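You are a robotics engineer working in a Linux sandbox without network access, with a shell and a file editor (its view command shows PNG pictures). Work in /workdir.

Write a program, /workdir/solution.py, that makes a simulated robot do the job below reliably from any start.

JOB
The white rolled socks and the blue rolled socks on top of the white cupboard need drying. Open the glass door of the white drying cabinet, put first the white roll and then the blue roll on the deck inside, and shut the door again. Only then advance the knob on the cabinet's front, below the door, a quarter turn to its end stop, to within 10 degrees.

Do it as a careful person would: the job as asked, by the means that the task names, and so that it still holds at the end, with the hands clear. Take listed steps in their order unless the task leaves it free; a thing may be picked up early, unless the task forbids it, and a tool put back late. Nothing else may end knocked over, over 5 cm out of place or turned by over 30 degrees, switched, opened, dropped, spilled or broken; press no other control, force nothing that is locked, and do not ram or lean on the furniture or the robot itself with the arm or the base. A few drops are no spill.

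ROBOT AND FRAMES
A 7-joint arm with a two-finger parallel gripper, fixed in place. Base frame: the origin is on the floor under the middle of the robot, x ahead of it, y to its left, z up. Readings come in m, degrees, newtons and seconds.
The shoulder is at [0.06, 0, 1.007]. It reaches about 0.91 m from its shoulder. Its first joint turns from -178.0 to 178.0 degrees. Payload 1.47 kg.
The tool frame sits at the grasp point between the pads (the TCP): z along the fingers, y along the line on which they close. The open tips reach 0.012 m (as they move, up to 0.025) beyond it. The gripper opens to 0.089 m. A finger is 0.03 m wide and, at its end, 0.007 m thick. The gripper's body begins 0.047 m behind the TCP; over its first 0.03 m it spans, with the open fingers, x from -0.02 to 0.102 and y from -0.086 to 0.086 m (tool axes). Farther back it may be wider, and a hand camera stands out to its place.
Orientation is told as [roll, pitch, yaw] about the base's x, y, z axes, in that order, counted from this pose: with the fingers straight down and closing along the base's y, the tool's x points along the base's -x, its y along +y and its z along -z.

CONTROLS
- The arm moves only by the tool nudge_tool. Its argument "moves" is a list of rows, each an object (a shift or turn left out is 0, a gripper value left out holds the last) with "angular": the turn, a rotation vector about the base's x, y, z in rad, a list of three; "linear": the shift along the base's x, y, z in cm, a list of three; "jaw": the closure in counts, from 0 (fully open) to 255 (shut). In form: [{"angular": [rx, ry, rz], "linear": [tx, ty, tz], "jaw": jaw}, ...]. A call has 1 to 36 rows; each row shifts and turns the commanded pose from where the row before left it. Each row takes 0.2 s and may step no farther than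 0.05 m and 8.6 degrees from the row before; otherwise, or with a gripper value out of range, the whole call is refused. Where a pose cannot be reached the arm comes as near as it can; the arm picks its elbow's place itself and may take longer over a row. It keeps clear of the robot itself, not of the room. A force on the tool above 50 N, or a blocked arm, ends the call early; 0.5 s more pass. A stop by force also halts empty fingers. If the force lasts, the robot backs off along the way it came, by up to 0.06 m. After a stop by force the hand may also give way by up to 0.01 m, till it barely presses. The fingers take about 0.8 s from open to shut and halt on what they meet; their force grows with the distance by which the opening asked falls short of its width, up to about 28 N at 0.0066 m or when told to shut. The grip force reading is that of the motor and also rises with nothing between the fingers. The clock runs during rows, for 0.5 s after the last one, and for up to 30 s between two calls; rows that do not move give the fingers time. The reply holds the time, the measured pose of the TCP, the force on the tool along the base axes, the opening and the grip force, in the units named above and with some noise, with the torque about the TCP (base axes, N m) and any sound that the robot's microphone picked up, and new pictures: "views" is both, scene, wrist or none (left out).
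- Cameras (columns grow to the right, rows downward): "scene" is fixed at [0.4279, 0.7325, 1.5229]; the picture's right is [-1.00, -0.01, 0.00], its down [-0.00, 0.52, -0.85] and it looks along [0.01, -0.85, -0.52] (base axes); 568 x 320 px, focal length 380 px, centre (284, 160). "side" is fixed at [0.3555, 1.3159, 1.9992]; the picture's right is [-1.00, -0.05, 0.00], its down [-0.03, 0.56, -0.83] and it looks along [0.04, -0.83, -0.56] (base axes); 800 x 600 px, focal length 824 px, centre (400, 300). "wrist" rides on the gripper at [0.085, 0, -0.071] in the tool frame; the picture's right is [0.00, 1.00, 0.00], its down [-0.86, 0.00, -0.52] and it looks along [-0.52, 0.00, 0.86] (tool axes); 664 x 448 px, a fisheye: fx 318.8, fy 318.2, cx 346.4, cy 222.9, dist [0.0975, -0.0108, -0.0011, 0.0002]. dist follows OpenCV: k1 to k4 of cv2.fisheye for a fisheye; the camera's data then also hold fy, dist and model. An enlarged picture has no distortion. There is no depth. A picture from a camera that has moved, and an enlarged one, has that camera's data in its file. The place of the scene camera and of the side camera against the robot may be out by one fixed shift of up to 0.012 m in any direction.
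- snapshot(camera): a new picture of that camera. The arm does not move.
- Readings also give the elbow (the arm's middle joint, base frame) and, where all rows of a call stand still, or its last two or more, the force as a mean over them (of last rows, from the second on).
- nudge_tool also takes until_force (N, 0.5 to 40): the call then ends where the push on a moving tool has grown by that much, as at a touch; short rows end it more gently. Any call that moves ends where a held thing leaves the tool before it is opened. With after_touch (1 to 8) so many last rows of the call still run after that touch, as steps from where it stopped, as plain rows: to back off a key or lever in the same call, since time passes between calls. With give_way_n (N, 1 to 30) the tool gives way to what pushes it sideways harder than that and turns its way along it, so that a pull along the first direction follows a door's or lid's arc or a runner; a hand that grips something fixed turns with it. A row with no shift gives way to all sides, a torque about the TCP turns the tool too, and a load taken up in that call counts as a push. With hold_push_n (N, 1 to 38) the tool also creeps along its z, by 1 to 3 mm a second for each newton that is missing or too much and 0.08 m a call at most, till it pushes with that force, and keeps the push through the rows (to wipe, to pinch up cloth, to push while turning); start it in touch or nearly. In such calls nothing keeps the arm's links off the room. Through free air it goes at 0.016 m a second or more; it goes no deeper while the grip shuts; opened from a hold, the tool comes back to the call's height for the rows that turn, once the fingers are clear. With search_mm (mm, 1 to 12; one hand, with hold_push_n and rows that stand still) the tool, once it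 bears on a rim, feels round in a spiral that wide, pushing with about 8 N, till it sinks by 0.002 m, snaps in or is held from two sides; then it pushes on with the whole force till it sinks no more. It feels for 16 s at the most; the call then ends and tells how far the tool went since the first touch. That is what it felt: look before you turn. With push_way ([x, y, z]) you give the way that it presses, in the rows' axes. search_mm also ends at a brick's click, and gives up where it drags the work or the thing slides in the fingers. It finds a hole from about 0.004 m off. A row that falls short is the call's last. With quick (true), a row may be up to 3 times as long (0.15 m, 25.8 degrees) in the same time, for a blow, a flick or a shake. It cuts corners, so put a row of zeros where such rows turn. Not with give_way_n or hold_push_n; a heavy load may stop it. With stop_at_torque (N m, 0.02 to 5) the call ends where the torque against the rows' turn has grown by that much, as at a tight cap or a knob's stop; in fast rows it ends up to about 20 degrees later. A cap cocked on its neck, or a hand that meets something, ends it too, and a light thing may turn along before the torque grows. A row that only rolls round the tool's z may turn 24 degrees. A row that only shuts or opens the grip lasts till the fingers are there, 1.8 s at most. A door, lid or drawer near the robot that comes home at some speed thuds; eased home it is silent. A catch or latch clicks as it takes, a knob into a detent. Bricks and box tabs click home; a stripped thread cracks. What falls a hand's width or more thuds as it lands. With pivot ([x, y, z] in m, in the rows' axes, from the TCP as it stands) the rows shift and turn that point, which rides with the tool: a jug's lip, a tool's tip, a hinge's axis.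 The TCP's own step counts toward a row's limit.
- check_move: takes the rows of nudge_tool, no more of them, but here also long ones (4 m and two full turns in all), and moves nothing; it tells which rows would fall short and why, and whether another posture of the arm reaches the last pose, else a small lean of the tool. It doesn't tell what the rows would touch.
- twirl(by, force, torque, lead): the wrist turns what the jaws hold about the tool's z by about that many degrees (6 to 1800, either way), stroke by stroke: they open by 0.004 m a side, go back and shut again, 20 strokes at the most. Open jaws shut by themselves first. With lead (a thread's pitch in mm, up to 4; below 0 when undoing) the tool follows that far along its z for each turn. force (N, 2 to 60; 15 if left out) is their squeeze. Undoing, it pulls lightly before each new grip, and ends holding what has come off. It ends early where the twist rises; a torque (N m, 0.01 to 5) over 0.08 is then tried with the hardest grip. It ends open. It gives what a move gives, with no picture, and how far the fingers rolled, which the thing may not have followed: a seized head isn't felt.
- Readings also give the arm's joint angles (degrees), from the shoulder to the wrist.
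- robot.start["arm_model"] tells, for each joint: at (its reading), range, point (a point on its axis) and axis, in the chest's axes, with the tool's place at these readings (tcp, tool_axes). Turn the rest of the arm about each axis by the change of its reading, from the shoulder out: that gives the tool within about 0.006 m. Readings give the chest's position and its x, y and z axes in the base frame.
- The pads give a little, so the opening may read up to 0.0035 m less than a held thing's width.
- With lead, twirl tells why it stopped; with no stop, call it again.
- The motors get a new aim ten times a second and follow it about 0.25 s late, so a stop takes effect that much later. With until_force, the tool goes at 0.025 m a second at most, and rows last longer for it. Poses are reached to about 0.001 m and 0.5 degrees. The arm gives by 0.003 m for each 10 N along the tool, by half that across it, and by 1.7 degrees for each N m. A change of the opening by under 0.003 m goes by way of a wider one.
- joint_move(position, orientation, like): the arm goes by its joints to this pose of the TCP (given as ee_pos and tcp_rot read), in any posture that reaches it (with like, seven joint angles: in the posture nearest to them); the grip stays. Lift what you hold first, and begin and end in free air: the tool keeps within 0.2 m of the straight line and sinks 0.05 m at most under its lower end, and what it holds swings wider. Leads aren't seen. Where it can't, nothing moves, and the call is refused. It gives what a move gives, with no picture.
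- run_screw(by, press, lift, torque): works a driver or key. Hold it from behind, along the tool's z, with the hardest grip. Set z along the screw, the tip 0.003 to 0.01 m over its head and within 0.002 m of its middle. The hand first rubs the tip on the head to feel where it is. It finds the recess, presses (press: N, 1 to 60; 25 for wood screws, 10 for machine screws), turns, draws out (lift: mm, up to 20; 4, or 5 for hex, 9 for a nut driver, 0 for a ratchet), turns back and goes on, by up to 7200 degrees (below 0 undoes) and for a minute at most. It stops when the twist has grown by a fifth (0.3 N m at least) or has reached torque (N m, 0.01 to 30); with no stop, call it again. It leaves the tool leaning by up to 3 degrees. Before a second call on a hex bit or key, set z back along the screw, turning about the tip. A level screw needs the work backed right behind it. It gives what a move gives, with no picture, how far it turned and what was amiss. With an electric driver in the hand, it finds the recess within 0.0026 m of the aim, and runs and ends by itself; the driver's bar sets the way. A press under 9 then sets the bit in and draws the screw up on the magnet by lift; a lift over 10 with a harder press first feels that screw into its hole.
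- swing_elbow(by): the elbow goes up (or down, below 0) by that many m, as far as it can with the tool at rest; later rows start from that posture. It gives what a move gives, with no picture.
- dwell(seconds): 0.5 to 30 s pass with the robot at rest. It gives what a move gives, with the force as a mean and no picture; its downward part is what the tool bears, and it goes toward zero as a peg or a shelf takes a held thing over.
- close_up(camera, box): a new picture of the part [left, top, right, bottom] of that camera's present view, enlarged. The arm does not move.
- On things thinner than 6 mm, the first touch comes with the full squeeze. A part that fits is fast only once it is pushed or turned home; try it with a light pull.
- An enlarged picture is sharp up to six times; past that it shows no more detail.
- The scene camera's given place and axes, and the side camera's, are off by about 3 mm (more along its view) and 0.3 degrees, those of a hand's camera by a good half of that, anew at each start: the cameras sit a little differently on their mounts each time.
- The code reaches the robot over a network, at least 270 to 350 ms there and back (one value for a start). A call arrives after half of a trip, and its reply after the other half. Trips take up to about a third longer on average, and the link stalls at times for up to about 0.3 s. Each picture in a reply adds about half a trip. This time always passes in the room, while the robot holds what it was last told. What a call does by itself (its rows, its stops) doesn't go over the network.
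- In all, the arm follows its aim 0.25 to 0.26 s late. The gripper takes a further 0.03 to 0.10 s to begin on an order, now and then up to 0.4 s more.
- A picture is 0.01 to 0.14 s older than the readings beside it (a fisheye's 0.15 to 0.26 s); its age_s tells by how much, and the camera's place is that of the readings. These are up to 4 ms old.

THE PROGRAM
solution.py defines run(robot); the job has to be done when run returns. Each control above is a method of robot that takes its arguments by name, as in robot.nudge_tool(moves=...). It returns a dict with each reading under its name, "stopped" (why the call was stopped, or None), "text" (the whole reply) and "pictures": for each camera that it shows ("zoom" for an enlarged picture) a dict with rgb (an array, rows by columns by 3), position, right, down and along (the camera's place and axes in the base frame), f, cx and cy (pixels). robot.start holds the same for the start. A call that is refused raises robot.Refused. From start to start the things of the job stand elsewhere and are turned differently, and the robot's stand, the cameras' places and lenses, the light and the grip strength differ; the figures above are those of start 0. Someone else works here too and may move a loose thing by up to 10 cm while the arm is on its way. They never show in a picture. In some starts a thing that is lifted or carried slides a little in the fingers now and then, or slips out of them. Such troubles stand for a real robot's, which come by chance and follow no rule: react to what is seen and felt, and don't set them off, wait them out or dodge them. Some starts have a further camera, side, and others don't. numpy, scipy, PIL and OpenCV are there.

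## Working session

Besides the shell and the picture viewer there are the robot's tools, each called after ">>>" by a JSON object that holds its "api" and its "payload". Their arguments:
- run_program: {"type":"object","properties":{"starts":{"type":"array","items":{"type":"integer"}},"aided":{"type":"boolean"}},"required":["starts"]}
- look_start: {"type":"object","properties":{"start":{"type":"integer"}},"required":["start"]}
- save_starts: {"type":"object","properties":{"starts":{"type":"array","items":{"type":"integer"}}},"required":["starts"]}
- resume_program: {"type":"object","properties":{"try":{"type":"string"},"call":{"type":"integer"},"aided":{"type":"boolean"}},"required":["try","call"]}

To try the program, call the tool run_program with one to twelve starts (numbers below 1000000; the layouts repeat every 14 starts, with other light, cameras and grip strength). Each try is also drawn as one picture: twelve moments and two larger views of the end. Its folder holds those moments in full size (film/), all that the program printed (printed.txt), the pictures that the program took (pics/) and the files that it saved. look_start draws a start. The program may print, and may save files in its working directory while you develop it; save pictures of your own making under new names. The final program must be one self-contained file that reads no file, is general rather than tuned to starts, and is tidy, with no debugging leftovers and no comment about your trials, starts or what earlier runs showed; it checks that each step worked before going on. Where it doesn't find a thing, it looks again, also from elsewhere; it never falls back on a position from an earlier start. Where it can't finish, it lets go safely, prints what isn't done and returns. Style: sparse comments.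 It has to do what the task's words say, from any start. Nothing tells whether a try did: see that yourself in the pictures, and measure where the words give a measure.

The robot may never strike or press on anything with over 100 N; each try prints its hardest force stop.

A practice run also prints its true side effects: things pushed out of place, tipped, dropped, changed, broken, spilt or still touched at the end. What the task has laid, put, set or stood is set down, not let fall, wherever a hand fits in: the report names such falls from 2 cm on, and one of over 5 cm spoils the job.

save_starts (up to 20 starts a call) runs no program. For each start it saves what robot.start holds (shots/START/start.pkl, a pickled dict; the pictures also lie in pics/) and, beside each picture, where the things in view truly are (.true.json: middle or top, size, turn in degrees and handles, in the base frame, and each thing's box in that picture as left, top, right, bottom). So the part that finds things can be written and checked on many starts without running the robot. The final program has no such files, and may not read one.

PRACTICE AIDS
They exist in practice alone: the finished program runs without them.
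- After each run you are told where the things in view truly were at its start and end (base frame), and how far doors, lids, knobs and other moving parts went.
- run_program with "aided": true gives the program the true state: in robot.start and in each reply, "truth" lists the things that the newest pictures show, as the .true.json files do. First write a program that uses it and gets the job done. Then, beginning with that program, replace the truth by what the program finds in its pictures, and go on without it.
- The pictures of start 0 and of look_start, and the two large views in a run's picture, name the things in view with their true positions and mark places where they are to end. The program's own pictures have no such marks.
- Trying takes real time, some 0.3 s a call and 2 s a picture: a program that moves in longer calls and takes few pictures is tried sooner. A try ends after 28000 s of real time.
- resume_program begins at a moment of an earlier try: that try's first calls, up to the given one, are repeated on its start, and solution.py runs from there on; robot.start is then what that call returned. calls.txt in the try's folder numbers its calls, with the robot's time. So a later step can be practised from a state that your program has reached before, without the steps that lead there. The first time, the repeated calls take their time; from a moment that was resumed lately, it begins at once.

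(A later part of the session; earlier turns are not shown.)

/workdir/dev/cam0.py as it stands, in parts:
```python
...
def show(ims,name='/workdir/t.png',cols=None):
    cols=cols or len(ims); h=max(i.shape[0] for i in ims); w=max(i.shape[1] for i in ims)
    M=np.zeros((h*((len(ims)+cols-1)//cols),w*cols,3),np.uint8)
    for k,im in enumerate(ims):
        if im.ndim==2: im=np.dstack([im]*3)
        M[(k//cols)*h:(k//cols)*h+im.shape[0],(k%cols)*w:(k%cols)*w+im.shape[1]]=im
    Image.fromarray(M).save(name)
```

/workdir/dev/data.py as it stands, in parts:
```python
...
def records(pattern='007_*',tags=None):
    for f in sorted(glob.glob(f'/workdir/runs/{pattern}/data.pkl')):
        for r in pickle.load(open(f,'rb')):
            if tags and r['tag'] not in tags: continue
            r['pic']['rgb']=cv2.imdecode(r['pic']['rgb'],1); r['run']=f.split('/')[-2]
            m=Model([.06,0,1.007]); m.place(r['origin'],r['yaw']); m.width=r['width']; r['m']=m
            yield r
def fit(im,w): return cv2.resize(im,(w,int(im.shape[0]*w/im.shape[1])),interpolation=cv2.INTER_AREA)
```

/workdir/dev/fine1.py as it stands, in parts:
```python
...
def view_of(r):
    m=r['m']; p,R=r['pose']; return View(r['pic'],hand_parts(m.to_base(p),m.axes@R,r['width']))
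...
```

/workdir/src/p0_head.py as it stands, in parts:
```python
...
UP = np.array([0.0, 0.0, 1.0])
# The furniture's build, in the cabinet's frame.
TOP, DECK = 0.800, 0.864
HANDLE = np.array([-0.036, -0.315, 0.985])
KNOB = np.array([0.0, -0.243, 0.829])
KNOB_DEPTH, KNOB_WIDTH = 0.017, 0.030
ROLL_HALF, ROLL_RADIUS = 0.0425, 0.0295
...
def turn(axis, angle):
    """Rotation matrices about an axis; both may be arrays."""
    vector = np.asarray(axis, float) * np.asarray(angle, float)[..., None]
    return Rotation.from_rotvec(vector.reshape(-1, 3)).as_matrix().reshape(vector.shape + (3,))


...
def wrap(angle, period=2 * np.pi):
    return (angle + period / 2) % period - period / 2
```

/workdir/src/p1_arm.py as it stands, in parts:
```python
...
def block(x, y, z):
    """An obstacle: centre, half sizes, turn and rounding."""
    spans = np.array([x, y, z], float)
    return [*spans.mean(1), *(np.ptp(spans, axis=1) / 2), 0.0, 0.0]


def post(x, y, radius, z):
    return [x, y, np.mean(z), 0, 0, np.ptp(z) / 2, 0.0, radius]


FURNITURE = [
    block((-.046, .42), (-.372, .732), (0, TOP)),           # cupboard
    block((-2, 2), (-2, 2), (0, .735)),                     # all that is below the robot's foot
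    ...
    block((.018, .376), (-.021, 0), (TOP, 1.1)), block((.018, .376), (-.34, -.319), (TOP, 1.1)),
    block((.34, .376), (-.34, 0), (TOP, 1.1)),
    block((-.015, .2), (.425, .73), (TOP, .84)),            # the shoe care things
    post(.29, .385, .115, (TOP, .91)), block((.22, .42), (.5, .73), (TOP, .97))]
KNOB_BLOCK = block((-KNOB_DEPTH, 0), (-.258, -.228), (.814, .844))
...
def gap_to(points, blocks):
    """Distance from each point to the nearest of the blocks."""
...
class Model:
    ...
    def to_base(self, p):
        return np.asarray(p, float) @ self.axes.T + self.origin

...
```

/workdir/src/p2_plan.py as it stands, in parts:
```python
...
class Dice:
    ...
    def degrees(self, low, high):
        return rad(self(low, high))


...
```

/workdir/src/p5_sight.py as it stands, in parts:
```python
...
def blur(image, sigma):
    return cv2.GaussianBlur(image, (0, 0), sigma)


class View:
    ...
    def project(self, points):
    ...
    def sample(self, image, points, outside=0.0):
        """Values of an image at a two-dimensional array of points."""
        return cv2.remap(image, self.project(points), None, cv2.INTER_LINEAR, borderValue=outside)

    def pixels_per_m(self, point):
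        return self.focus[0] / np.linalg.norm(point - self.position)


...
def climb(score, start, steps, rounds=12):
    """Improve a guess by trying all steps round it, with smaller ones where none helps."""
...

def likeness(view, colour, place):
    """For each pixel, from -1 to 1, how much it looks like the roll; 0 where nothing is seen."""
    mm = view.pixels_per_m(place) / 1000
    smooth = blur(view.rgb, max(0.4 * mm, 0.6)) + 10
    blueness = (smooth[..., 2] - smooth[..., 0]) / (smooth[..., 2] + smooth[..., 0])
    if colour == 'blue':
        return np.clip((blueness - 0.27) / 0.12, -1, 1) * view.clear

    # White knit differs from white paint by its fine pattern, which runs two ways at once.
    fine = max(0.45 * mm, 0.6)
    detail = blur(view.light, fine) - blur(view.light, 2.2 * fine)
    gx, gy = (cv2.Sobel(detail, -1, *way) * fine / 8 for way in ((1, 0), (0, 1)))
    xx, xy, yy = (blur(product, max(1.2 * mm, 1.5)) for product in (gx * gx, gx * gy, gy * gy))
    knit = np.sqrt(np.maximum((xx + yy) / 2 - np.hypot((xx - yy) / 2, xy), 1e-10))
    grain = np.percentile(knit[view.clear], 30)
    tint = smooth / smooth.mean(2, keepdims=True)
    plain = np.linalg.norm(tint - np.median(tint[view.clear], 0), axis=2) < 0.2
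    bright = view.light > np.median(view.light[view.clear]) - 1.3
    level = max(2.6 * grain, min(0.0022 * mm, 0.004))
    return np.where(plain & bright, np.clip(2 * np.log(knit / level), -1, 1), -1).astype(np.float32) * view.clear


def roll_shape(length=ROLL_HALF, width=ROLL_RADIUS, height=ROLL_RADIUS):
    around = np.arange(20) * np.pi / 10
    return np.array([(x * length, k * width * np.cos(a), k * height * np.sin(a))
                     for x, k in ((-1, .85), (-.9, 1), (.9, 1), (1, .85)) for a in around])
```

```bash
cd /workdir && cat dev/t_phys1.py; echo -------; cat dev/t_data1.py; echo ------; cat dev/data.py dev/watchdog.py dev/mont.py; echo -----; cat dev/fine1.py dev/shape1.py
```

```text
import time,pickle
def run(robot):
    wd=watchdog(900); t0=time.time()
    np.set_printoptions(precision=3,suppress=True,linewidth=200)
    arm=Arm(robot); m=arm.model
    def tr():
        r=robot.snapshot(camera='side'); return r['truth']
    th=tr(); d=[t for t in th if t['name']=='shoe dryer door'][0]; k=[t for t in th if t['name']=='shoe dryer knob'][0]
    m.place([*d['pivot'][:2],0],np.arctan2(k['axis'][1],k['axis'][0]))
    def rolls(): return [(m.from_base(t['centre']),rad(t['yaw'])-m.yaw) for t in tr() if t['name']=='rolled socks']
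    m.rolls=dict(enumerate(rolls()))
    def say(tag):
        r=arm.reply; print(tag,'t',r['time'],'F',arm.force(),'T',r['torque'],'w',r['gripper_width'],r['grip_force'],r['stopped'],[l for l in r['text'].split('\n') if 'ound' in l])
    def door(): return [t['now'] for t in tr() if t['name']=='shoe dryer door']
    def pic(): robot.snapshot(camera='wrist')
    def swing(a,b):
        arm.jaws(DOOR_WIDTH); m.door=a
        w=arm.travel(swinging(a,b)); 
        if w is None: print('no way'); return
        P,R=w.P[0],w.R[0]; pic()
        arm.move(P[:DOOR_LEAD+1],R[:DOOR_LEAD+1]); say('at handle'); arm.jaws(0); say('gripped')
        n=len(P)-DOOR_LEAD
        for i in range(DOOR_LEAD+1,n,3):
            j=min(i+3,n); arm.move(P[i:j],R[i:j],0.012); say(f'  door {np.degrees(w.door[j-1]):.0f}')
        arm.jaws(DOOR_WIDTH); arm.move(P[n:],R[n:]); m.door=b; say('released'); print('door',door()); pic()
    w=arm.travel(looking(np.array([0,-.17,.93]),(.3,.42),(-45,15),(15,50))); pic()
    swing(0,rad(60)); swing(rad(60),rad(106))
    for k in (0,1):
        arm.jaws(OPEN); c,y=m.rolls[k]
        w=arm.travel(grasping(m,c,y,(18,40),24),m.without(k)); P,R=w.P[0],w.R[0]; pic(); del m.rolls[k]
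        arm.move(P[:GRASP_LEAD+1],R[0]); say('at roll'); pic(); arm.jaws(0); say('gripped'); arm.move(P[GRASP_LEAD+1:],R[0]); say('lifted'); pic()
        m.load=carried(P[GRASP_LEAD],R[0],c,w.facts['along'][0])
        p,Rr=arm.pose(); print('load',m.load,'true',[(cc-p)@Rr for cc,_ in rolls()])
        w=arm.travel(stowing(m.load,k==0),m.but(width=.078)); P,R=w.P[0],w.R[0]; say('outside'); pic()
        arm.move(P,R); say('over deck'); pic()
        arm.move(P[-1]-.02*UP,R[0],0.004,until_force=3); say('down'); print(arm.pose()[0]-P[-1])
        arm.jaws(.078); m.load=None; arm.move(P[-2::-1],R[0]); say('out'); pic(); print(w.facts,rolls())
        m.rolls[f'd{k}']=(w.facts['centre'][0],w.facts['along'][0])
    swing(rad(106),rad(60)); swing(rad(60),0)
    arm.jaws(KNOB_OPENING); w=arm.travel(turning(rad(100)),m.but(knob_in_the_way=False)); P,R=w.P[0],w.R[0]; pic()
    arm.move(P[:KNOB_LEAD+1],R[:KNOB_LEAD+1],.01); say('at knob'); arm.jaws(0); say('gripped'); pic()
    n=len(P)-KNOB_LEAD
    for i in range(KNOB_LEAD+1,n,2):
        j=min(i+2,n); ok=arm.move(P[i:j],R[i:j],0.01,stop_at_torque=.5); say(f'  knob {j}'); print([t['now'] for t in robot.snapshot(camera='wrist')['truth'] if t['name']=='shoe dryer knob'])
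        if not ok: break
    arm.jaws(KNOB_OPENING); p,r=arm.pose(); arm.move(p+[-.06,0,.006],r); pic(); print(time.time()-t0)
    wd.cancel()
-------
import time,pickle
def run(robot):
    wd=watchdog(500); t0=time.time(); out=[]
    arm=Arm(robot); m=arm.model
    th=robot.start['truth']; d=[t for t in th if t['name']=='shoe dryer door'][0]; k=[t for t in th if t['name']=='shoe dryer knob']
    yaw=np.arctan2(*(np.array(d['centre'] if 'centre' in d else d['middle'])[:2]-d['pivot'][:2])[::-1])+np.pi/2
    yaw=np.round(yaw/rad(45))*rad(45)
    m.place([*d['pivot'][:2],0],yaw)
    def rolls(th): return [(m.from_base(t['centre']),rad(t['yaw'])-m.yaw) for t in th if t['name']=='rolled socks']
    m.rolls=dict(enumerate(rolls(th)))
    def keep(tag,r,cam):
        p=dict(r['pictures'][cam]); v=View(p); p['rgb']=cv2.imencode('.png',p['rgb'])[1]
        out.append(dict(tag=tag,pic=p,rolls=rolls(r.get('truth',[])),origin=m.origin,yaw=m.yaw,width=m.width,pose=arm.pose())); return v
    def pic(tag): return keep(tag,robot.snapshot(camera='wrist'),'wrist')
    def zoom(tag,v,c,half):
        P=m.to_base(c); uv=v.project(P); h=half*320/np.linalg.norm(P-v.position); h=min(h,220)
        uv=np.clip(uv,h,[664-h,448-h]); keep(tag,robot.close_up(camera='wrist',box=[int(x) for x in (*(uv-h),*(uv+h))]),'zoom')
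    if arm.travel(looking(np.array([0,-.17,.93]),(.3,.42),(-45,15),(15,50))): v=pic('front')
    if arm.travel(looking(np.array([.13,.22,.83]),(.32,.42),(-50,50),(50,85))):
        v=pic('over'); zoom('overzoom',v,[.13,.22,.83],.22); m.rolls=dict(enumerate(out[-2]['rolls']))
        for c,y in m.rolls.values(): zoom('rollzoom',v,c,.1)
    for k in list(m.rolls):
        c,y=m.rolls[k]
        w=arm.travel(grasping(m,c,y,(18,60),24),m.without(k))
        if w is not None: v=pic('pre'); zoom('prezoom',v,c,.085)
        print(k,w is not None,c.round(3),[r[0].round(3) for r in out[-1]['rolls']])
    pickle.dump(out,open('data.pkl','wb')); print(time.time()-t0); wd.cancel()
------
from lib import *
import pickle,glob,time
from cam0 import show
np.set_printoptions(precision=3,suppress=True,linewidth=200)
def records(pattern='007_*',tags=None):
    for f in sorted(glob.glob(f'/workdir/runs/{pattern}/data.pkl')):
        for r in pickle.load(open(f,'rb')):
            if tags and r['tag'] not in tags: continue
            r['pic']['rgb']=cv2.imdecode(r['pic']['rgb'],1); r['run']=f.split('/')[-2]
            m=Model([.06,0,1.007]); m.place(r['origin'],r['yaw']); m.width=r['width']; r['m']=m
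            yield r
def fit(im,w): return cv2.resize(im,(w,int(im.shape[0]*w/im.shape[1])),interpolation=cv2.INTER_AREA)
import threading, os, sys, time
def watchdog(seconds):
    def bite():
        import traceback
        for f in sys._current_frames().values(): print(''.join(traceback.format_stack(f)[-4:]))
        print('WATCHDOG',flush=True); os._exit(3)
    t=threading.Timer(seconds,bite); t.daemon=True; t.start(); return t
import sys
from PIL import Image, ImageDraw
d=sys.argv[1]; cols=int(sys.argv[2]); sc=float(sys.argv[3]); names=sys.argv[4:]
a=[Image.open(f'{d}/{n}.png').convert('RGB') for n in names]
a=[i.resize((int(i.width*sc),int(i.height*sc)),Image.LANCZOS) for i in a]
w=max(i.width for i in a); h=max(i.height for i in a)
M=Image.new('RGB',(w*cols,h*((len(a)+cols-1)//cols)))
for k,(i,n) in enumerate(zip(a,names)):
    ImageDraw.Draw(i).text((3,3),n,fill=(255,255,0)); M.paste(i,((k%cols)*w,(k//cols)*h))
M.save('/workdir/t.png')
-----
from data import *
def view_of(r):
    m=r['m']; p,R=r['pose']; return View(r['pic'],hand_parts(m.to_base(p),m.axes@R,r['width']))
if __name__=='__main__':
  rng=np.random.default_rng(0)
  for free in (0,1):
    E=[]
    for r in records(tags=['front']):
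        v=view_of(r); m=r['m']; pose=np.r_[m.origin,m.yaw]+rng.uniform(-1,1,4)*[.02,.02,0,.04]
        for span in (.02,.01): pose,val=climb(edge_score(v,CABINET_EDGES,None,span),pose,(span/2,span/2,0,2*span))
        c=val
        for span in (.005,.0025,.0012): pose,val=climb(edge_score(v,PANEL_EDGES,None,span,1.0),pose,(span/2,span/2,span/2*free,2*span),20)
        e=Model([0,0,1]); e.place(pose[:3],pose[3]); err=lambda p: m.from_base(e.to_base(p))-p
        E.append(np.r_[err(KNOB)*1000,err(np.array([0,0,.9]))[:2]*1000,np.degrees(pose[3]-m.yaw)]); print(r['run'],round(c,1),round(val,1),E[-1].round(1))
    print('mean',np.mean(E,0).round(2),'sd',np.std(E,0).round(2))
  im=v.rgb.copy(); im[~v.clear]*=[.3,1.5,.3]; show([np.clip(im,0,255).astype(np.uint8)])
from fine1 import *
def inside(v,e,pts):
    mask=np.zeros(e.shape,np.uint8); cv2.fillConvexPoly(mask,(v.outline(pts)*16).round().astype(np.int32),1,shift=4)
    return cv2.mean(e,mask)[0]*cv2.countNonZero(mask)
ims=[]; E={'white':[],'blue':[]}
for r in records(tags=['prezoom','rollzoom']):
    v=view_of(r); m=r['m']
    k=np.argmin([np.linalg.norm(v.project(m.to_base(c))-332) for c,y in r['rolls']]); c,y=r['rolls'][k]
    col='blue' if v.sample(likeness(v,'blue',m.to_base(c)),m.to_base(c)[None,None])[0,0]>0 else 'white'
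    e=likeness(v,col,m.to_base(c))
    def pts(p): return m.to_base(c+[0,0,p[5]-.03]+(roll_shape(p[3],p[4],p[5])+[p[0],p[1],0])@turn(UP,y+p[2]).T)
    f=lambda p: -inside(v,e,pts(p*.001))
    x0=np.array([0,0,0,42,27,27.]); res=minimize(f,x0,method='Nelder-Mead',options=dict(initial_simplex=np.r_[x0[None],x0+np.diag([3,3,60,3,3,3])],maxfev=500))
    p=res.x; E[col].append(np.r_[p,r['tag']=='prezoom']); 
    im=v.rgb.astype(np.uint8).copy(); im[(e>0)&~ndimage.binary_erosion(e>0,iterations=2)]=(255,0,0); cv2.polylines(im,[v.outline(pts(p*.001)).astype(np.int32)],True,(0,255,0),2); ims.append(fit(im,200))
for k,a in E.items():
    a=np.array(a)
    for t in (0,1): b=a[a[:,6]==t,:6]; print(k,t,len(b),np.median(b,0).round(1),b.std(0).round(1))
show(ims,cols=8)
```

```bash
cd /workdir && cat dev/seq1.py dev/static1.py dev/lib.py; cat truth.py; nproc; free -g
```

```text
from static1 import *
import sys
def go(tag,m,q,step,during=None):
    t0=time.time(); b=plan(m,q,step,during)
    if b is None:
        print(f' {tag}:FAIL[{len(search(during or m,step,m)[0])}]({time.time()-t0:.0f}s)',end='',flush=True); return None,q
    v,P,R,w=b; path,_=m.track(q[None],P[None],R[None]); q1=path[0,-1]
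    path2,_=m.track(q1[None],w.P,w.R)
    print(f' {tag}:{v*1000:.0f}/{len(P)}/{time.time()-t0:.0f}s',end='',flush=True)
    return w,path2[0,-1]
for L in map(int,sys.argv[1:]):
    s,m,rolls=layout(L); m.rolls=dict(enumerate(rolls)); q=rad(s['joint angles']); print('L',L,end='')
    w,q=go('look',m,q,looking(np.array([0,-.17,.93]),(.3,.42),(-45,15),(15,50)))
    D=rad(106); M=rad(60)
    for a,b in ((0,M),(M,D)):
        m.door=a; md=m.but(width=DOOR_WIDTH); w,q=go('open',md,q,swinging(a,b))
    m.door=D
    for k in (0,1):
        c,y=m.rolls[k]
        w,q=go('pick',m,q,grasping(m,c,y,(18,40),24),m.without(k)); m=m.without(k)
        if w is None: continue
        load=carried(w.P[0,GRASP_LEAD],w.R[0,0],c,w.facts['along'][0])
        ml=m.but(load=load,width=.06)
        w,q=go('deck',ml,q,stowing(load,k==0),ml.but(width=.078))
        if w is None: continue
        m.rolls[f'd{k}']=(w.facts['centre'][0],w.facts['along'][0])
        q=m.track(q[None],w.P[:,::-1],w.R)[0][0,-1]
    for a,b in ((D,M),(M,0)):
        m.door=a; md=m.but(width=DOOR_WIDTH); w,q=go('shut',md,q,swinging(a,b))
    m.door=0
    w,q=go('knob',m.but(width=KNOB_OPENING),q,turning(rad(96)),m.but(width=KNOB_OPENING,knob_in_the_way=False))
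    print()
from lib import *
import truth,time
np.set_printoptions(precision=3,suppress=True,linewidth=200)
def layout(i):
    s,th=truth.load(i); p,a=truth.cab(th); m=Model([.06,0,1.007]); m.place([*p,0],a)
    rolls=[(m.from_base(t['centre']),rad(t['yaw'])-a) for t in th if t['name']=='rolled socks']
    return s,m,rolls
if __name__=='__main__':
  for i in range(14):
    t0=time.time(); s,m,rolls=layout(i); m.rolls=dict(enumerate(rolls))
    if i==0: print(m.to_base(m.tool(rad(s['joint angles']))[0]),s['ee_pos'])
    def rep(m,o):
        w,Q,sc=postures(m,o); return f'{len(w):3d}/{sc[0]*1000:4.0f}' if len(w) else '  ---   '
    out=f'L{i:2d} look '+rep(m,look_options(m,np.array([0,-.17,.93]),(.3,.42),(-45,15),(15,50)))
    out+=' knob '+rep(m.but(width=KNOB_OPENING,knob_in_the_way=False),knob_options(rad(96)))
    for d in (90,100,108):
        md=m.but(door=rad(d)); out+=f'\n    door{d:3d} '+rep(m.but(width=DOOR_WIDTH),door_options(0,rad(d)))
        for k,(c,y) in enumerate(rolls):
            o=grasp_options(md.without(k),c,y,(18,68)); out+=f' | roll{k} {len(o.P):4d} '+rep(md.without(k),cheapest(o,600))
        for dn in (25,40,55):
            R=aim(0,rad(dn)); load=carried(np.array([-.012,0,.008]),R,np.zeros(3),0.)
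            out+=f' | deck{dn} '+rep(md.but(load=load,width=.075),deck_options(load,UP@R,True))
    print(out,round(time.time()-t0,1),flush=True)
import sys,glob
sys.path.insert(0,'/workdir')
exec(''.join(open(f).read() for f in sorted(glob.glob('/workdir/src/p*.py'))))
import pickle,json,glob,os,numpy as np
def load(i):
    s=pickle.load(open(f'/workdir/shots/{i}/start.pkl','rb'))
    seen={}
    for f in glob.glob(f'/workdir/shots/{i}/pics/*.true.json'):
        for t in json.load(open(f))['things']:
            seen[(t['name'],tuple(t.get('centre',t.get('top',[0]))))]=t
    return s,list(seen.values())
def cab(things):
    d=[t for t in things if t['name']=='shoe dryer door'][0]
    k=[t for t in things if t['name']=='shoe dryer knob'][0]
    return np.array(d['pivot'][:2]),np.arctan2(k['axis'][1],k['axis'][0])
def starts(): return sorted(int(x) for x in os.listdir('/workdir/shots'))
if __name__=='__main__':
  for i in sorted(starts(),key=lambda i:(i%14,i)):
    s,th=load(i); p,a=cab(th); R=np.array([[np.cos(a),np.sin(a)],[-np.sin(a),np.cos(a)]])
    out=f"{i:6d} L{i%14:2d} yaw {np.degrees(a):3.0f} sh {np.round(R@(np.array([.06,0])-p),3)} {'S' if 'side' in s['pictures'] else '-'} cam {np.round(s['pictures']['scene']['position'],2)}"
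    for t in th:
        if t['name']=='rolled socks':
            c=np.array(t['centre']); out+=f" | {np.round(R@(c[:2]-p),3)} ax {(t['yaw']-np.degrees(a)+90)%180-90:4.0f} d {np.linalg.norm(c-[.06,0,1.007]):.3f}"
    print(out)
2
               total        used        free      shared  buff/cache   available
Mem:               3           0           3           0           0           3
Swap:              0           0           0
```

```bash
cd /workdir && timeout 60 python truth.py | cut -c1-200; cat dev/cam0.py | tail -15; python dev/mont.py runs/006_start8/pics 3 0.7 $(ls runs/006_start8/pics | grep wrist.png | sed 's/.png//' | head -12 | tr '\n' ' ')
```

```text
     0 L 0 yaw   0 sh [-0.534  0.2  ] S cam [0.43 0.73 1.52] | [0.009 0.328] ax   43 d 0.585 | [0.063 0.198] ax  -45 d 0.623
    14 L 0 yaw   0 sh [-0.534  0.2  ] S cam [0.33 0.56 1.73] | [0.009 0.328] ax   43 d 0.585 | [0.063 0.198] ax  -45 d 0.623
     1 L 1 yaw  45 sh [-0.752  0.158] S cam [0.03 0.7  1.76] | [0.063 0.243] ax   45 d 0.838 | [0.262 0.234] ax   -5 d 1.032
    15 L 1 yaw  45 sh [-0.752  0.158] S cam [0.17 0.73 1.83] | [0.063 0.243] ax   45 d 0.838 | [0.263 0.235] ax   -5 d 1.033
    29 L 1 yaw  45 sh [-0.752  0.158] S cam [-0.06  0.84  1.62] | [0.063 0.243] ax   45 d 0.838 | [0.263 0.235] ax   -5 d 1.033
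    43 L 1 yaw  45 sh [-0.752  0.158] S cam [-0.06  0.81  1.57] | [0.063 0.243] ax   45 d 0.838 | [0.263 0.235] ax   -5 d 1.033
     2 L 2 yaw  45 sh [-0.552  0.157] S cam [-0.39  0.96  1.67] | [0.025 0.134] ax  -69 d 0.603 | [0.156 0.217] ax   85 d 0.732
    16 L 2 yaw  45 sh [-0.552  0.157] S cam [-0.18  0.64  1.59] | [0.025 0.134] ax  -69 d 0.603 | [0.156 0.217] ax   85 d 0.732
     3 L 3 yaw   0 sh [-0.584  0.2  ] S cam [0.45 0.68 1.56] | [0.013 0.301] ax   77 d 0.631 | [0.01  0.132] ax   82 d 0.624
    17 L 3 yaw   0 sh [-0.584  0.2  ] S cam [0.46 0.96 1.78] | [0.013 0.301] ax   77 d 0.631 | [0.01  0.132] ax   82 d 0.624
     4 L 4 yaw  90 sh [-0.494  0.34 ] S cam [-0.24  0.47  1.65] | [0.007 0.1  ] ax   68 d 0.583 | [0.161 0.076] ax  -37 d 0.728
    18 L 4 yaw  90 sh [-0.494  0.34 ] S cam [ 0.5  -0.2   1.75] | [0.007 0.1  ] ax   68 d 0.583 | [0.161 0.076] ax  -37 d 0.728
123456 L 4 yaw  90 sh [-0.494  0.34 ] S cam [-0.33  0.46  1.52] | [0.007 0.1  ] ax   68 d 0.583 | [0.161 0.076] ax  -37 d 0.728
     5 L 5 yaw   0 sh [-0.534  0.2  ] S cam [0.49 0.9  1.79] | [0.103 0.067] ax   -1 d 0.674 | [0.019 0.236] ax   82 d 0.582
    19 L 5 yaw   0 sh [-0.534  0.2  ] S cam [0.57 0.42 1.8 ] | [0.103 0.067] ax   -1 d 0.674 | [0.019 0.236] ax   82 d 0.582
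     6 L 6 yaw  45 sh [-0.702  0.207] S cam [-0.05  0.75  1.62] | [0.188 0.086] ax   50 d 0.916 | [-0.001  0.285] ax  -86 d 0.728
    20 L 6 yaw  45 sh [-0.702  0.207] S cam [ 0.27 -0.46  1.6 ] | [0.188 0.086] ax   50 d 0.916 | [-0.001  0.285] ax  -86 d 0.728
     7 L 7 yaw  90 sh [-0.444  0.29 ] S cam [-0.52  0.44  1.57] | [0.167 0.228] ax   -3 d 0.639 | [0.111 0.331] ax   80 d 0.584
    21 L 7 yaw  90 sh [-0.444  0.29 ] S cam [ 0.34 -0.6   1.97] | [0.167 0.228] ax   -3 d 0.639 | [0.111 0.331] ax   80 d 0.584
  1001 L 7 yaw  90 sh [-0.444  0.29 ] S cam [ 0.61 -0.21  1.8 ] | [0.167 0.228] ax   -3 d 0.639 | [0.111 0.331] ax   80 d 0.584
 50001 L 7 yaw  90 sh [-0.444  0.29 ] S cam [ 0.47 -0.51  1.54] | [0.167 0.228] ax   -3 d 0.639 | [0.111 0.331] ax   80 d 0.584
999999 L 7 yaw  90 sh [-0.444  0.29 ] S cam [ 0.61 -0.84  2.27] | [0.167 0.228] ax   -3 d 0.639 | [0.111 0.331] ax   80 d 0.584
     8 L 8 yaw   0 sh [-0.584  0.25 ] S cam [0.57 0.56 1.63] | [0.155 0.109] ax  -19 d 0.773 | [0.035 0.238] ax   19 d 0.644
    22 L 8 yaw   0 sh [-0.584  0.25 ] S cam [0.25 0.69 1.93] | [0.155 0.109] ax  -19 d 0.773 | [0.035 0.238] ax   19 d 0.644
     9 L 9 yaw  45 sh [-0.702  0.207] S cam [0.24 0.8  1.77] | [0.059 0.219] ax   53 d 0.782 | [0.214 0.173] ax   -3 d 0.933
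    23 L 9 yaw  45 sh [-0.702  0.207] S cam [0.03 0.79 1.63] | [0.059 0.219] ax   53 d 0.782 | [0.214 0.173] ax   -3 d 0.933
    10 L10 yaw  45 sh [-0.702  0.207] S cam [0.04 0.77 1.71] | [0.008 0.298] ax   60 d 0.738 | [0.211 0.192] ax   34 d 0.930
    24 L10 yaw  45 sh [-0.702  0.207] S cam [ 0.39 -0.36  1.78] | [0.008 0.298] ax   60 d 0.738 | [0.211 0.192] ax   34 d 0.930
    11 L11 yaw   0 sh [-0.534  0.25 ] S cam [0.53 0.58 1.68] | [0.035 0.341] ax    3 d 0.603 | [0.034 0.18 ] ax  -26 d 0.599
    25 L11 yaw   0 sh [-0.534  0.25 ] S cam [0.37 0.63 2.1 ] | [0.035 0.341] ax    3 d 0.603 | [0.034 0.18 ] ax  -26 d 0.599
    12 L12 yaw  45 sh [-0.351  0.357] S cam [ 0.08 -0.54  1.77] | [0.082 0.255] ax  -34 d 0.479 | [0.155 0.059] ax    5 d 0.614
    26 L12 yaw  45 sh [-0.351  0.357] S cam [-0.2  -0.99  1.67] | [0.082 0.255] ax  -34 d 0.479 | [0.155 0.059] ax    5 d 0.614
    13 L13 yaw  45 sh [-0.701  0.208] S cam [ 0.42 -0.26  1.86] | [0.106 0.301] ax   77 d 0.832 | [0.217 0.155] ax   15 d 0.937
    27 L13 yaw  45 sh [-0.702  0.207] S cam [-0.33  0.84  1.84] | [0.105 0.301] ax   77 d 0.832 | [0.216 0.156] ax   16 d 0.937
    if grid:
        for g in np.arange(-2,2,grid):
            i=(g-xs[0])/(xs[1]-xs[0]); j=(g-ys[0])/(ys[1]-ys[0])
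            if 0<=i<len(xs):
                i=int(round(i)); im[::6,min(i,len(xs)-1)]=(255,255,0); cv2.putText(im,f'{g*100:.0f}',(i+1,10),0,.35,(255,0,255),1)
            if 0<=j<len(ys):
                j=int(round(j)); im[min(j,len(ys)-1),::6]=(255,255,0); cv2.putText(im,f'{g*100:.0f}',(0,j-1),0,.35,(255,0,255),1)
    return im
def show(ims,name='/workdir/t.png',cols=None):
    cols=cols or len(ims); h=max(i.shape[0] for i in ims); w=max(i.shape[1] for i in ims)
    M=np.zeros((h*((len(ims)+cols-1)//cols),w*cols,3),np.uint8)
    for k,im in enumerate(ims):
        if im.ndim==2: im=np.dstack([im]*3)
        M[(k//cols)*h:(k//cols)*h+im.shape[0],(k%cols)*w:(k%cols)*w+im.shape[1]]=im
    Image.fromarray(M).save(name)
```

View /workdir/t.png

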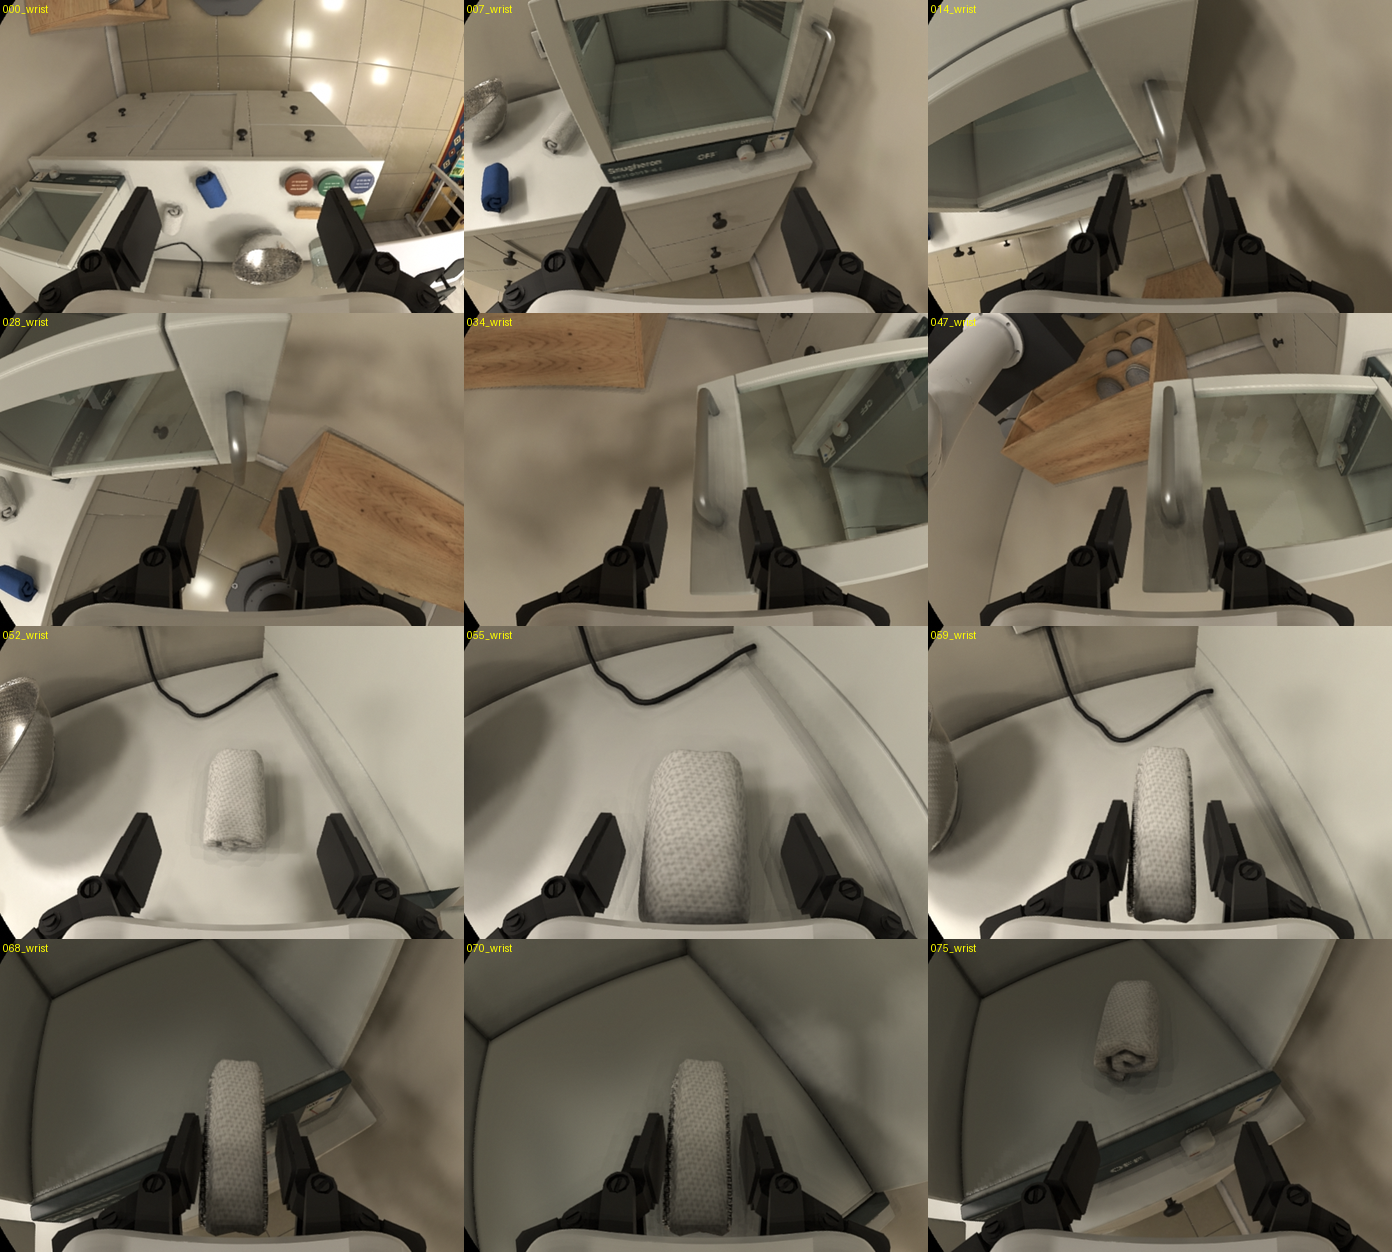

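View /workdir/start0/pics/000_side.png

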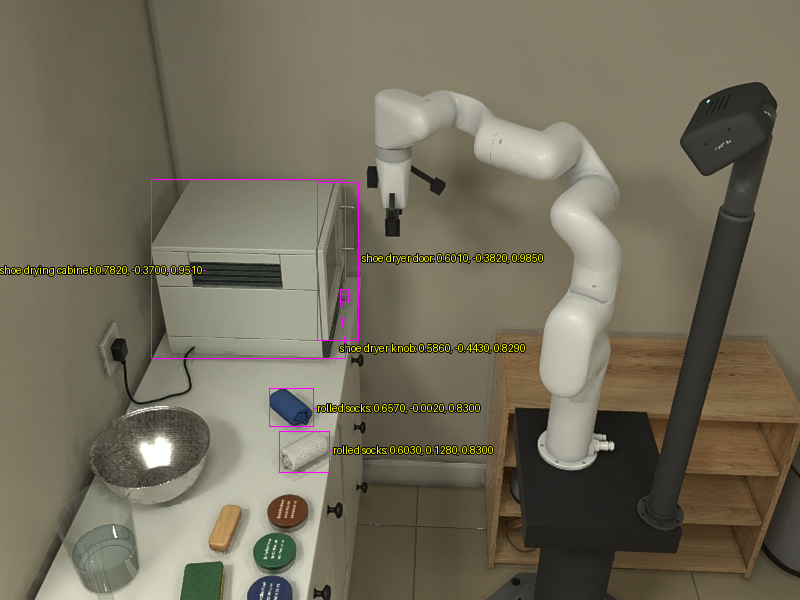

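```bash
cd /workdir && python - <<'EOF'
import re
s=open('src/p5_sight.py').read()
i=s.index('def likeness')
s=s[:i]+'''def likeness(view, colour, place):
    """For each pixel, from -1 to 1, how much it looks like the roll; 0 where nothing is seen."""
    mm = view.pixels_per_m(place) / 1000
    smooth = blur(view.rgb, max(0.4 * mm, 0.6)) + 10
    tint = smooth / smooth.mean(2, keepdims=True)
    blueness = (tint[..., 2] - tint[..., 0]) / (tint[..., 2] + tint[..., 0])
    if colour == 'blue':
        neutral = np.clip(np.percentile(blueness[view.clear], 30), -0.15, 0.08)
        return np.clip((blueness - neutral - 0.2) / 0.1, -1, 1) * view.clear

    # White knit differs from white paint by its fine pattern, which runs two ways at once.
    fine = max(0.45 * mm, 0.6)
    detail = blur(view.light, fine) - blur(view.light, 2.2 * fine)
    gx, gy = (cv2.Sobel(detail, -1, *way) * fine / 8 for way in ((1, 0), (0, 1)))
    xx, xy, yy = (blur(product, max(1.2 * mm, 1.5)) for product in (gx * gx, gx * gy, gy * gy))
    knit = np.sqrt(np.maximum((xx + yy) / 2 - np.hypot((xx - yy) / 2, xy), 1e-10))
    level = max(2.6 * np.percentile(knit[view.clear], 30), min(0.0022 * mm, 0.004))
    plain = np.linalg.norm(tint - np.median(tint[view.clear], 0), axis=2) < 0.2
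    bright = view.light > np.median(view.light[view.clear]) - 1.3
    like = np.where(plain & bright, np.clip(2 * np.log(knit / level), -1, 1), -1)
    return like.astype(np.float32) * view.clear


def roll_places(view, model, colour, surface):
    """Places on a surface where something like the roll shows, the likeliest first."""
    z, (x0, x1), (y0, y1) = surface
    grid = np.mgrid[x0 - .06:x1 + .06:.004, y0 - .06:y1 + .06:.004]
    grid = np.dstack([*grid, np.full(grid[0].shape, z + ROLL_RADIUS)])
    ahead = view.position + 0.35 * view.axes[2]
    flat = np.maximum(view.sample(likeness(view, colour, ahead), model.to_base(grid)), 0)
    score = blur(flat, 4) - blur(flat, 12)
    peaks = (score == ndimage.maximum_filter(score, 17)) & (score > 0.08)
    peaks &= ((grid[..., :2] > (x0, y0)) & (grid[..., :2] < (x1, y1))).all(-1)
    peaks &= gap_to(grid, CLUTTER) > 0.01
    return grid[peaks][np.argsort(-score[peaks])]


ROLL_SHAPE = np.array([(x * ROLL_HALF, k * .028 * np.cos(a), k * .028 * np.sin(a) - .0015)
                       for x, k in ((-1, .85), (-.9, 1), (.9, 1), (1, .85))
                       for a in np.arange(16) * np.pi / 8])


def fit_roll(view, model, colour, near):
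    """The lying roll whose outline fits best: centre, yaw, how well it fits and how much of it shows."""
    shrink = 3
    like, clear = (cv2.resize(np.float32(image), None, None, 1 / shrink, 1 / shrink, cv2.INTER_AREA)
                   for image in (likeness(view, colour, model.to_base(near)), view.clear))

    def outline(pose, size=1.0):
        points = size * ROLL_SHAPE @ turn(UP, pose[2]).T + (*pose[:2], near[2])
        return (view.outline(model.to_base(points)) + 0.5) / shrink - 0.5

    def inside(polygon):
        mask = np.zeros(like.shape, np.uint8)
        return cv2.fillConvexPoly(mask, np.int32(16 * polygon), 1, shift=4) > 0

    def score(poses):
        return np.array([like[inside(outline(pose))].sum() for pose in poses])

    starts = [climb(score, (*near[:2], yaw), (.012, .012, .3), 5) for yaw in np.arange(4) * np.pi / 4]
    pose, _ = climb(score, max(starts, key=lambda s: s[1])[0], (.004, .004, .12))
    body = inside(outline(pose))
    ring = inside(outline(pose, 1.5)) & ~inside(outline(pose, 1.15))
    share = [(like[part] > 0).sum() / (clear[part].sum() + 1) for part in (body, ring)]
    shown = clear[body].sum() / (cv2.contourArea(outline(pose)) + 1)
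    return np.r_[pose[:2], near[2]], wrap(pose[2], np.pi), share[0] - share[1], shown
'''
open('src/p5_sight.py','w').write(s)
s=open('src/p1_arm.py').read()
s=s.replace('''FURNITURE = [
''','''CLUTTER = [block((-.015, .2), (.425, .73), (TOP, .84)), post(.29, .385, .115, (TOP, .91)),
           block((.22, .42), (.5, .73), (TOP, .97))]
FURNITURE = CLUTTER + [
''')
s=s.replace('''    block((.34, .376), (-.34, 0), (TOP, 1.1)),
    block((-.015, .2), (.425, .73), (TOP, .84)),            # the shoe care things
    post(.29, .385, .115, (TOP, .91)), block((.22, .42), (.5, .73), (TOP, .97))]''','''    block((.34, .376), (-.34, 0), (TOP, 1.1))]''')
open('src/p1_arm.py','w').write(s)
s=open('src/p0_head.py').read()
s=s.replace("TOP, DECK = 0.800, 0.864\n","""TOP, DECK = 0.800, 0.864
SURFACES = {'cupboard': (TOP, (-.06, .41), (.01, .72)), 'deck': (DECK, (0, .34), (-.32, -.02)),
            'roof': (1.102, (0, .376), (-.34, 0))}
""")
open('src/p0_head.py','w').write(s)
EOF
cat > dev/roll1.py <<'EOF'
from fine1 import *
ims=[];E=[]
for r in records(tags=['over','overzoom','pre']):
    v=view_of(r); m=r['m']; out=f"{r['run']:12s} {r['tag']:8s}"
    for col in ('white','blue'):
        pl=roll_places(v,m,col,SURFACES['cupboard'])
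        out+=f' | {col} '+' '.join(f"{min([np.linalg.norm(p-c) for c,y in r['rolls']]+[9])*1000:.0f}" for p in pl[:5])
    print(out)
for r in records(tags=['prezoom','rollzoom']):
    v=view_of(r); m=r['m']
    k=np.argmin([np.linalg.norm(v.project(m.to_base(c))-332) for c,y in r['rolls']]); c,y=r['rolls'][k]
    col='blue' if v.sample(likeness(v,'blue',m.to_base(c)),m.to_base(c)[None,None])[0,0]>0 else 'white'
    t0=time.time(); near=c+np.r_[np.random.uniform(-.015,.015,2),0]; near[2]=TOP+ROLL_RADIUS
    cc,yy,q,sh=fit_roll(v,m,col,near); d=(cc-c)@turn(UP,y); t=time.time()-t0
    other=fit_roll(v,m,'white' if col=='blue' else 'blue',near)
    E.append((col=='blue',r['tag']=='prezoom',d[0]*1000,d[1]*1000,np.degrees(wrap(yy-y,np.pi)),q,sh,other[2],t))
    im=v.rgb.astype(np.uint8).copy(); e=likeness(v,col,m.to_base(c)); im[(e>0)&~ndimage.binary_erosion(e>0,iterations=2)]=(255,0,0)
    cv2.polylines(im,[v.outline(m.to_base(cc+ROLL_SHAPE@turn(UP,yy).T)).astype(np.int32)],True,(0,255,0),2); im=fit(im,170); cv2.putText(im,f'{q:.2f} {sh:.2f} {E[-1][4]:.0f}',(2,12),0,.45,(255,255,0)); ims.append(im)
E=np.array(E)
for b in (0,1):
  for t in (0,1):
    a=E[(E[:,0]==b)&(E[:,1]==t),2:]; print(b,t,len(a),'med',np.median(a,0).round(2),'min',a.min(0).round(2),'max',a.max(0).round(2))
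show(ims,cols=8)
EOF
cd dev && timeout 500 python roll1.py
```

```text
007_start0   over     | white 28 319 326 232 218 | blue 5
007_start0   overzoom | white 24 326 310 235 112 | blue 5
007_start0   pre      | white 21 302 316 221 | blue 32 348
007_start0   pre      | white 28 195 150 | blue 5
007_start1   over     | white 13 218 208 120 109 | blue 16
007_start1   overzoom | white 9 136 222 58 109 | blue 15
007_start1   pre      | white 13 125 98 171 205 | blue 24 38
007_start10  over     | white 18 207 99 140 344 | blue 12
007_start10  overzoom | white 18 175 205 99 54 | blue 12
007_start10  pre      | white 23 152 63 120 | blue 21 39
007_start10  pre      | white 2 172 205 246 179 | blue 12
007_start11  over     | white 24 331 260 217 89 | blue 6
007_start11  overzoom | white 22 354 331 259 94 | blue 6
007_start11  pre      | white 25 302 330 359 163 | blue 14
007_start11  pre      | white 25 357 322 336 295 | blue 14
007_start12  over     | white 255 167 29 144 199 | blue 1
007_start12  overzoom | white 11 260 167 144 211 | blue 1
007_start12  pre      | white 14 160 248 144 152 | blue 6
007_start12  pre      | white 31 239 163 128 | blue 8
007_start2   over     | white 15 255 187 155 475 | blue 4
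007_start2   overzoom | white 15 231 253 154 194 | blue 6
007_start2   pre      | white 20 211 234 241 136 | blue 4
007_start2   pre      | white 16 232 247 187 133 | blue 5
007_start3   over     | white 19 333 278 241 | blue 15
007_start3   overzoom | white 11 384 329 274 | blue 15
007_start3   pre      | white 9 | blue 44
007_start3   pre      | white 47 324 266 62 | blue 6
007_start4   over     | white 35 165 134 38 56 | blue 11
007_start4   overzoom | white 458 35 43 162 233 | blue 11
007_start4   pre      | white 10 100 | blue 4
007_start4   pre      | white 233 165 136 | blue 4
007_start5   over     | white 19 223 190 257 100 | blue 4
007_start5   overzoom | white 9 304 219 195 | blue 4
007_start5   pre      | white 11 289 211 275 269 | blue 
007_start5   pre      | white 8 208 195 102 66 | blue 4
007_start6   over     | white 13 141 181 100 51 | blue 8
007_start6   overzoom | white 9 211 141 144 | blue 8
007_start6   pre      | white 18 122 200 189 116 | blue 4
007_start7   over     | white 14 260 159 196 255 | blue 8
007_start7   overzoom | white 16 257 160 225 | blue 8
007_start7   pre      | white 6 159 256 | blue 35
007_start7   pre      | white 20 230 218 152 151 | blue 6
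007_start9   over     | white 12 185 226 80 423 | blue 11
007_start9   overzoom | white 7 174 189 82 224 | blue 11
007_start9   pre      | white 23 162 177 190 86 | blue 18 38
007_start9   pre      | white 178 185 25 188 196 | blue 19
0 0 12 med [-0.91 -5.08 -0.29  0.99  0.97  0.    0.13] min [-3.29 -6.6  -0.93  0.95  0.5   0.    0.12] max [2.89 0.02 2.07 1.   1.03 0.97 0.14]
0 1 11 med [-0.5  -5.25 -0.4   0.97  1.02  0.    0.13] min [-2.3  -6.32 -1.46  0.92  1.02  0.    0.12] max [ 2.22 -1.53  0.46  0.99  1.03  0.    0.14]
1 0 12 med [-0.19 -4.32 -0.11  0.96  1.02  0.04  0.06] min [-2.93 -5.59 -2.64  0.9   0.67 -0.05  0.06] max [ 2.27 -1.58  2.53  0.98  1.02  0.86  0.07]
1 1 11 med [ 0.08 -4.   -0.01  0.95  1.02  0.04  0.07] min [-2.19 -5.83 -0.91  0.91  1.02 -0.04  0.06] max [ 2.54 -1.31  1.01  0.98  1.02  0.61  0.08]
```

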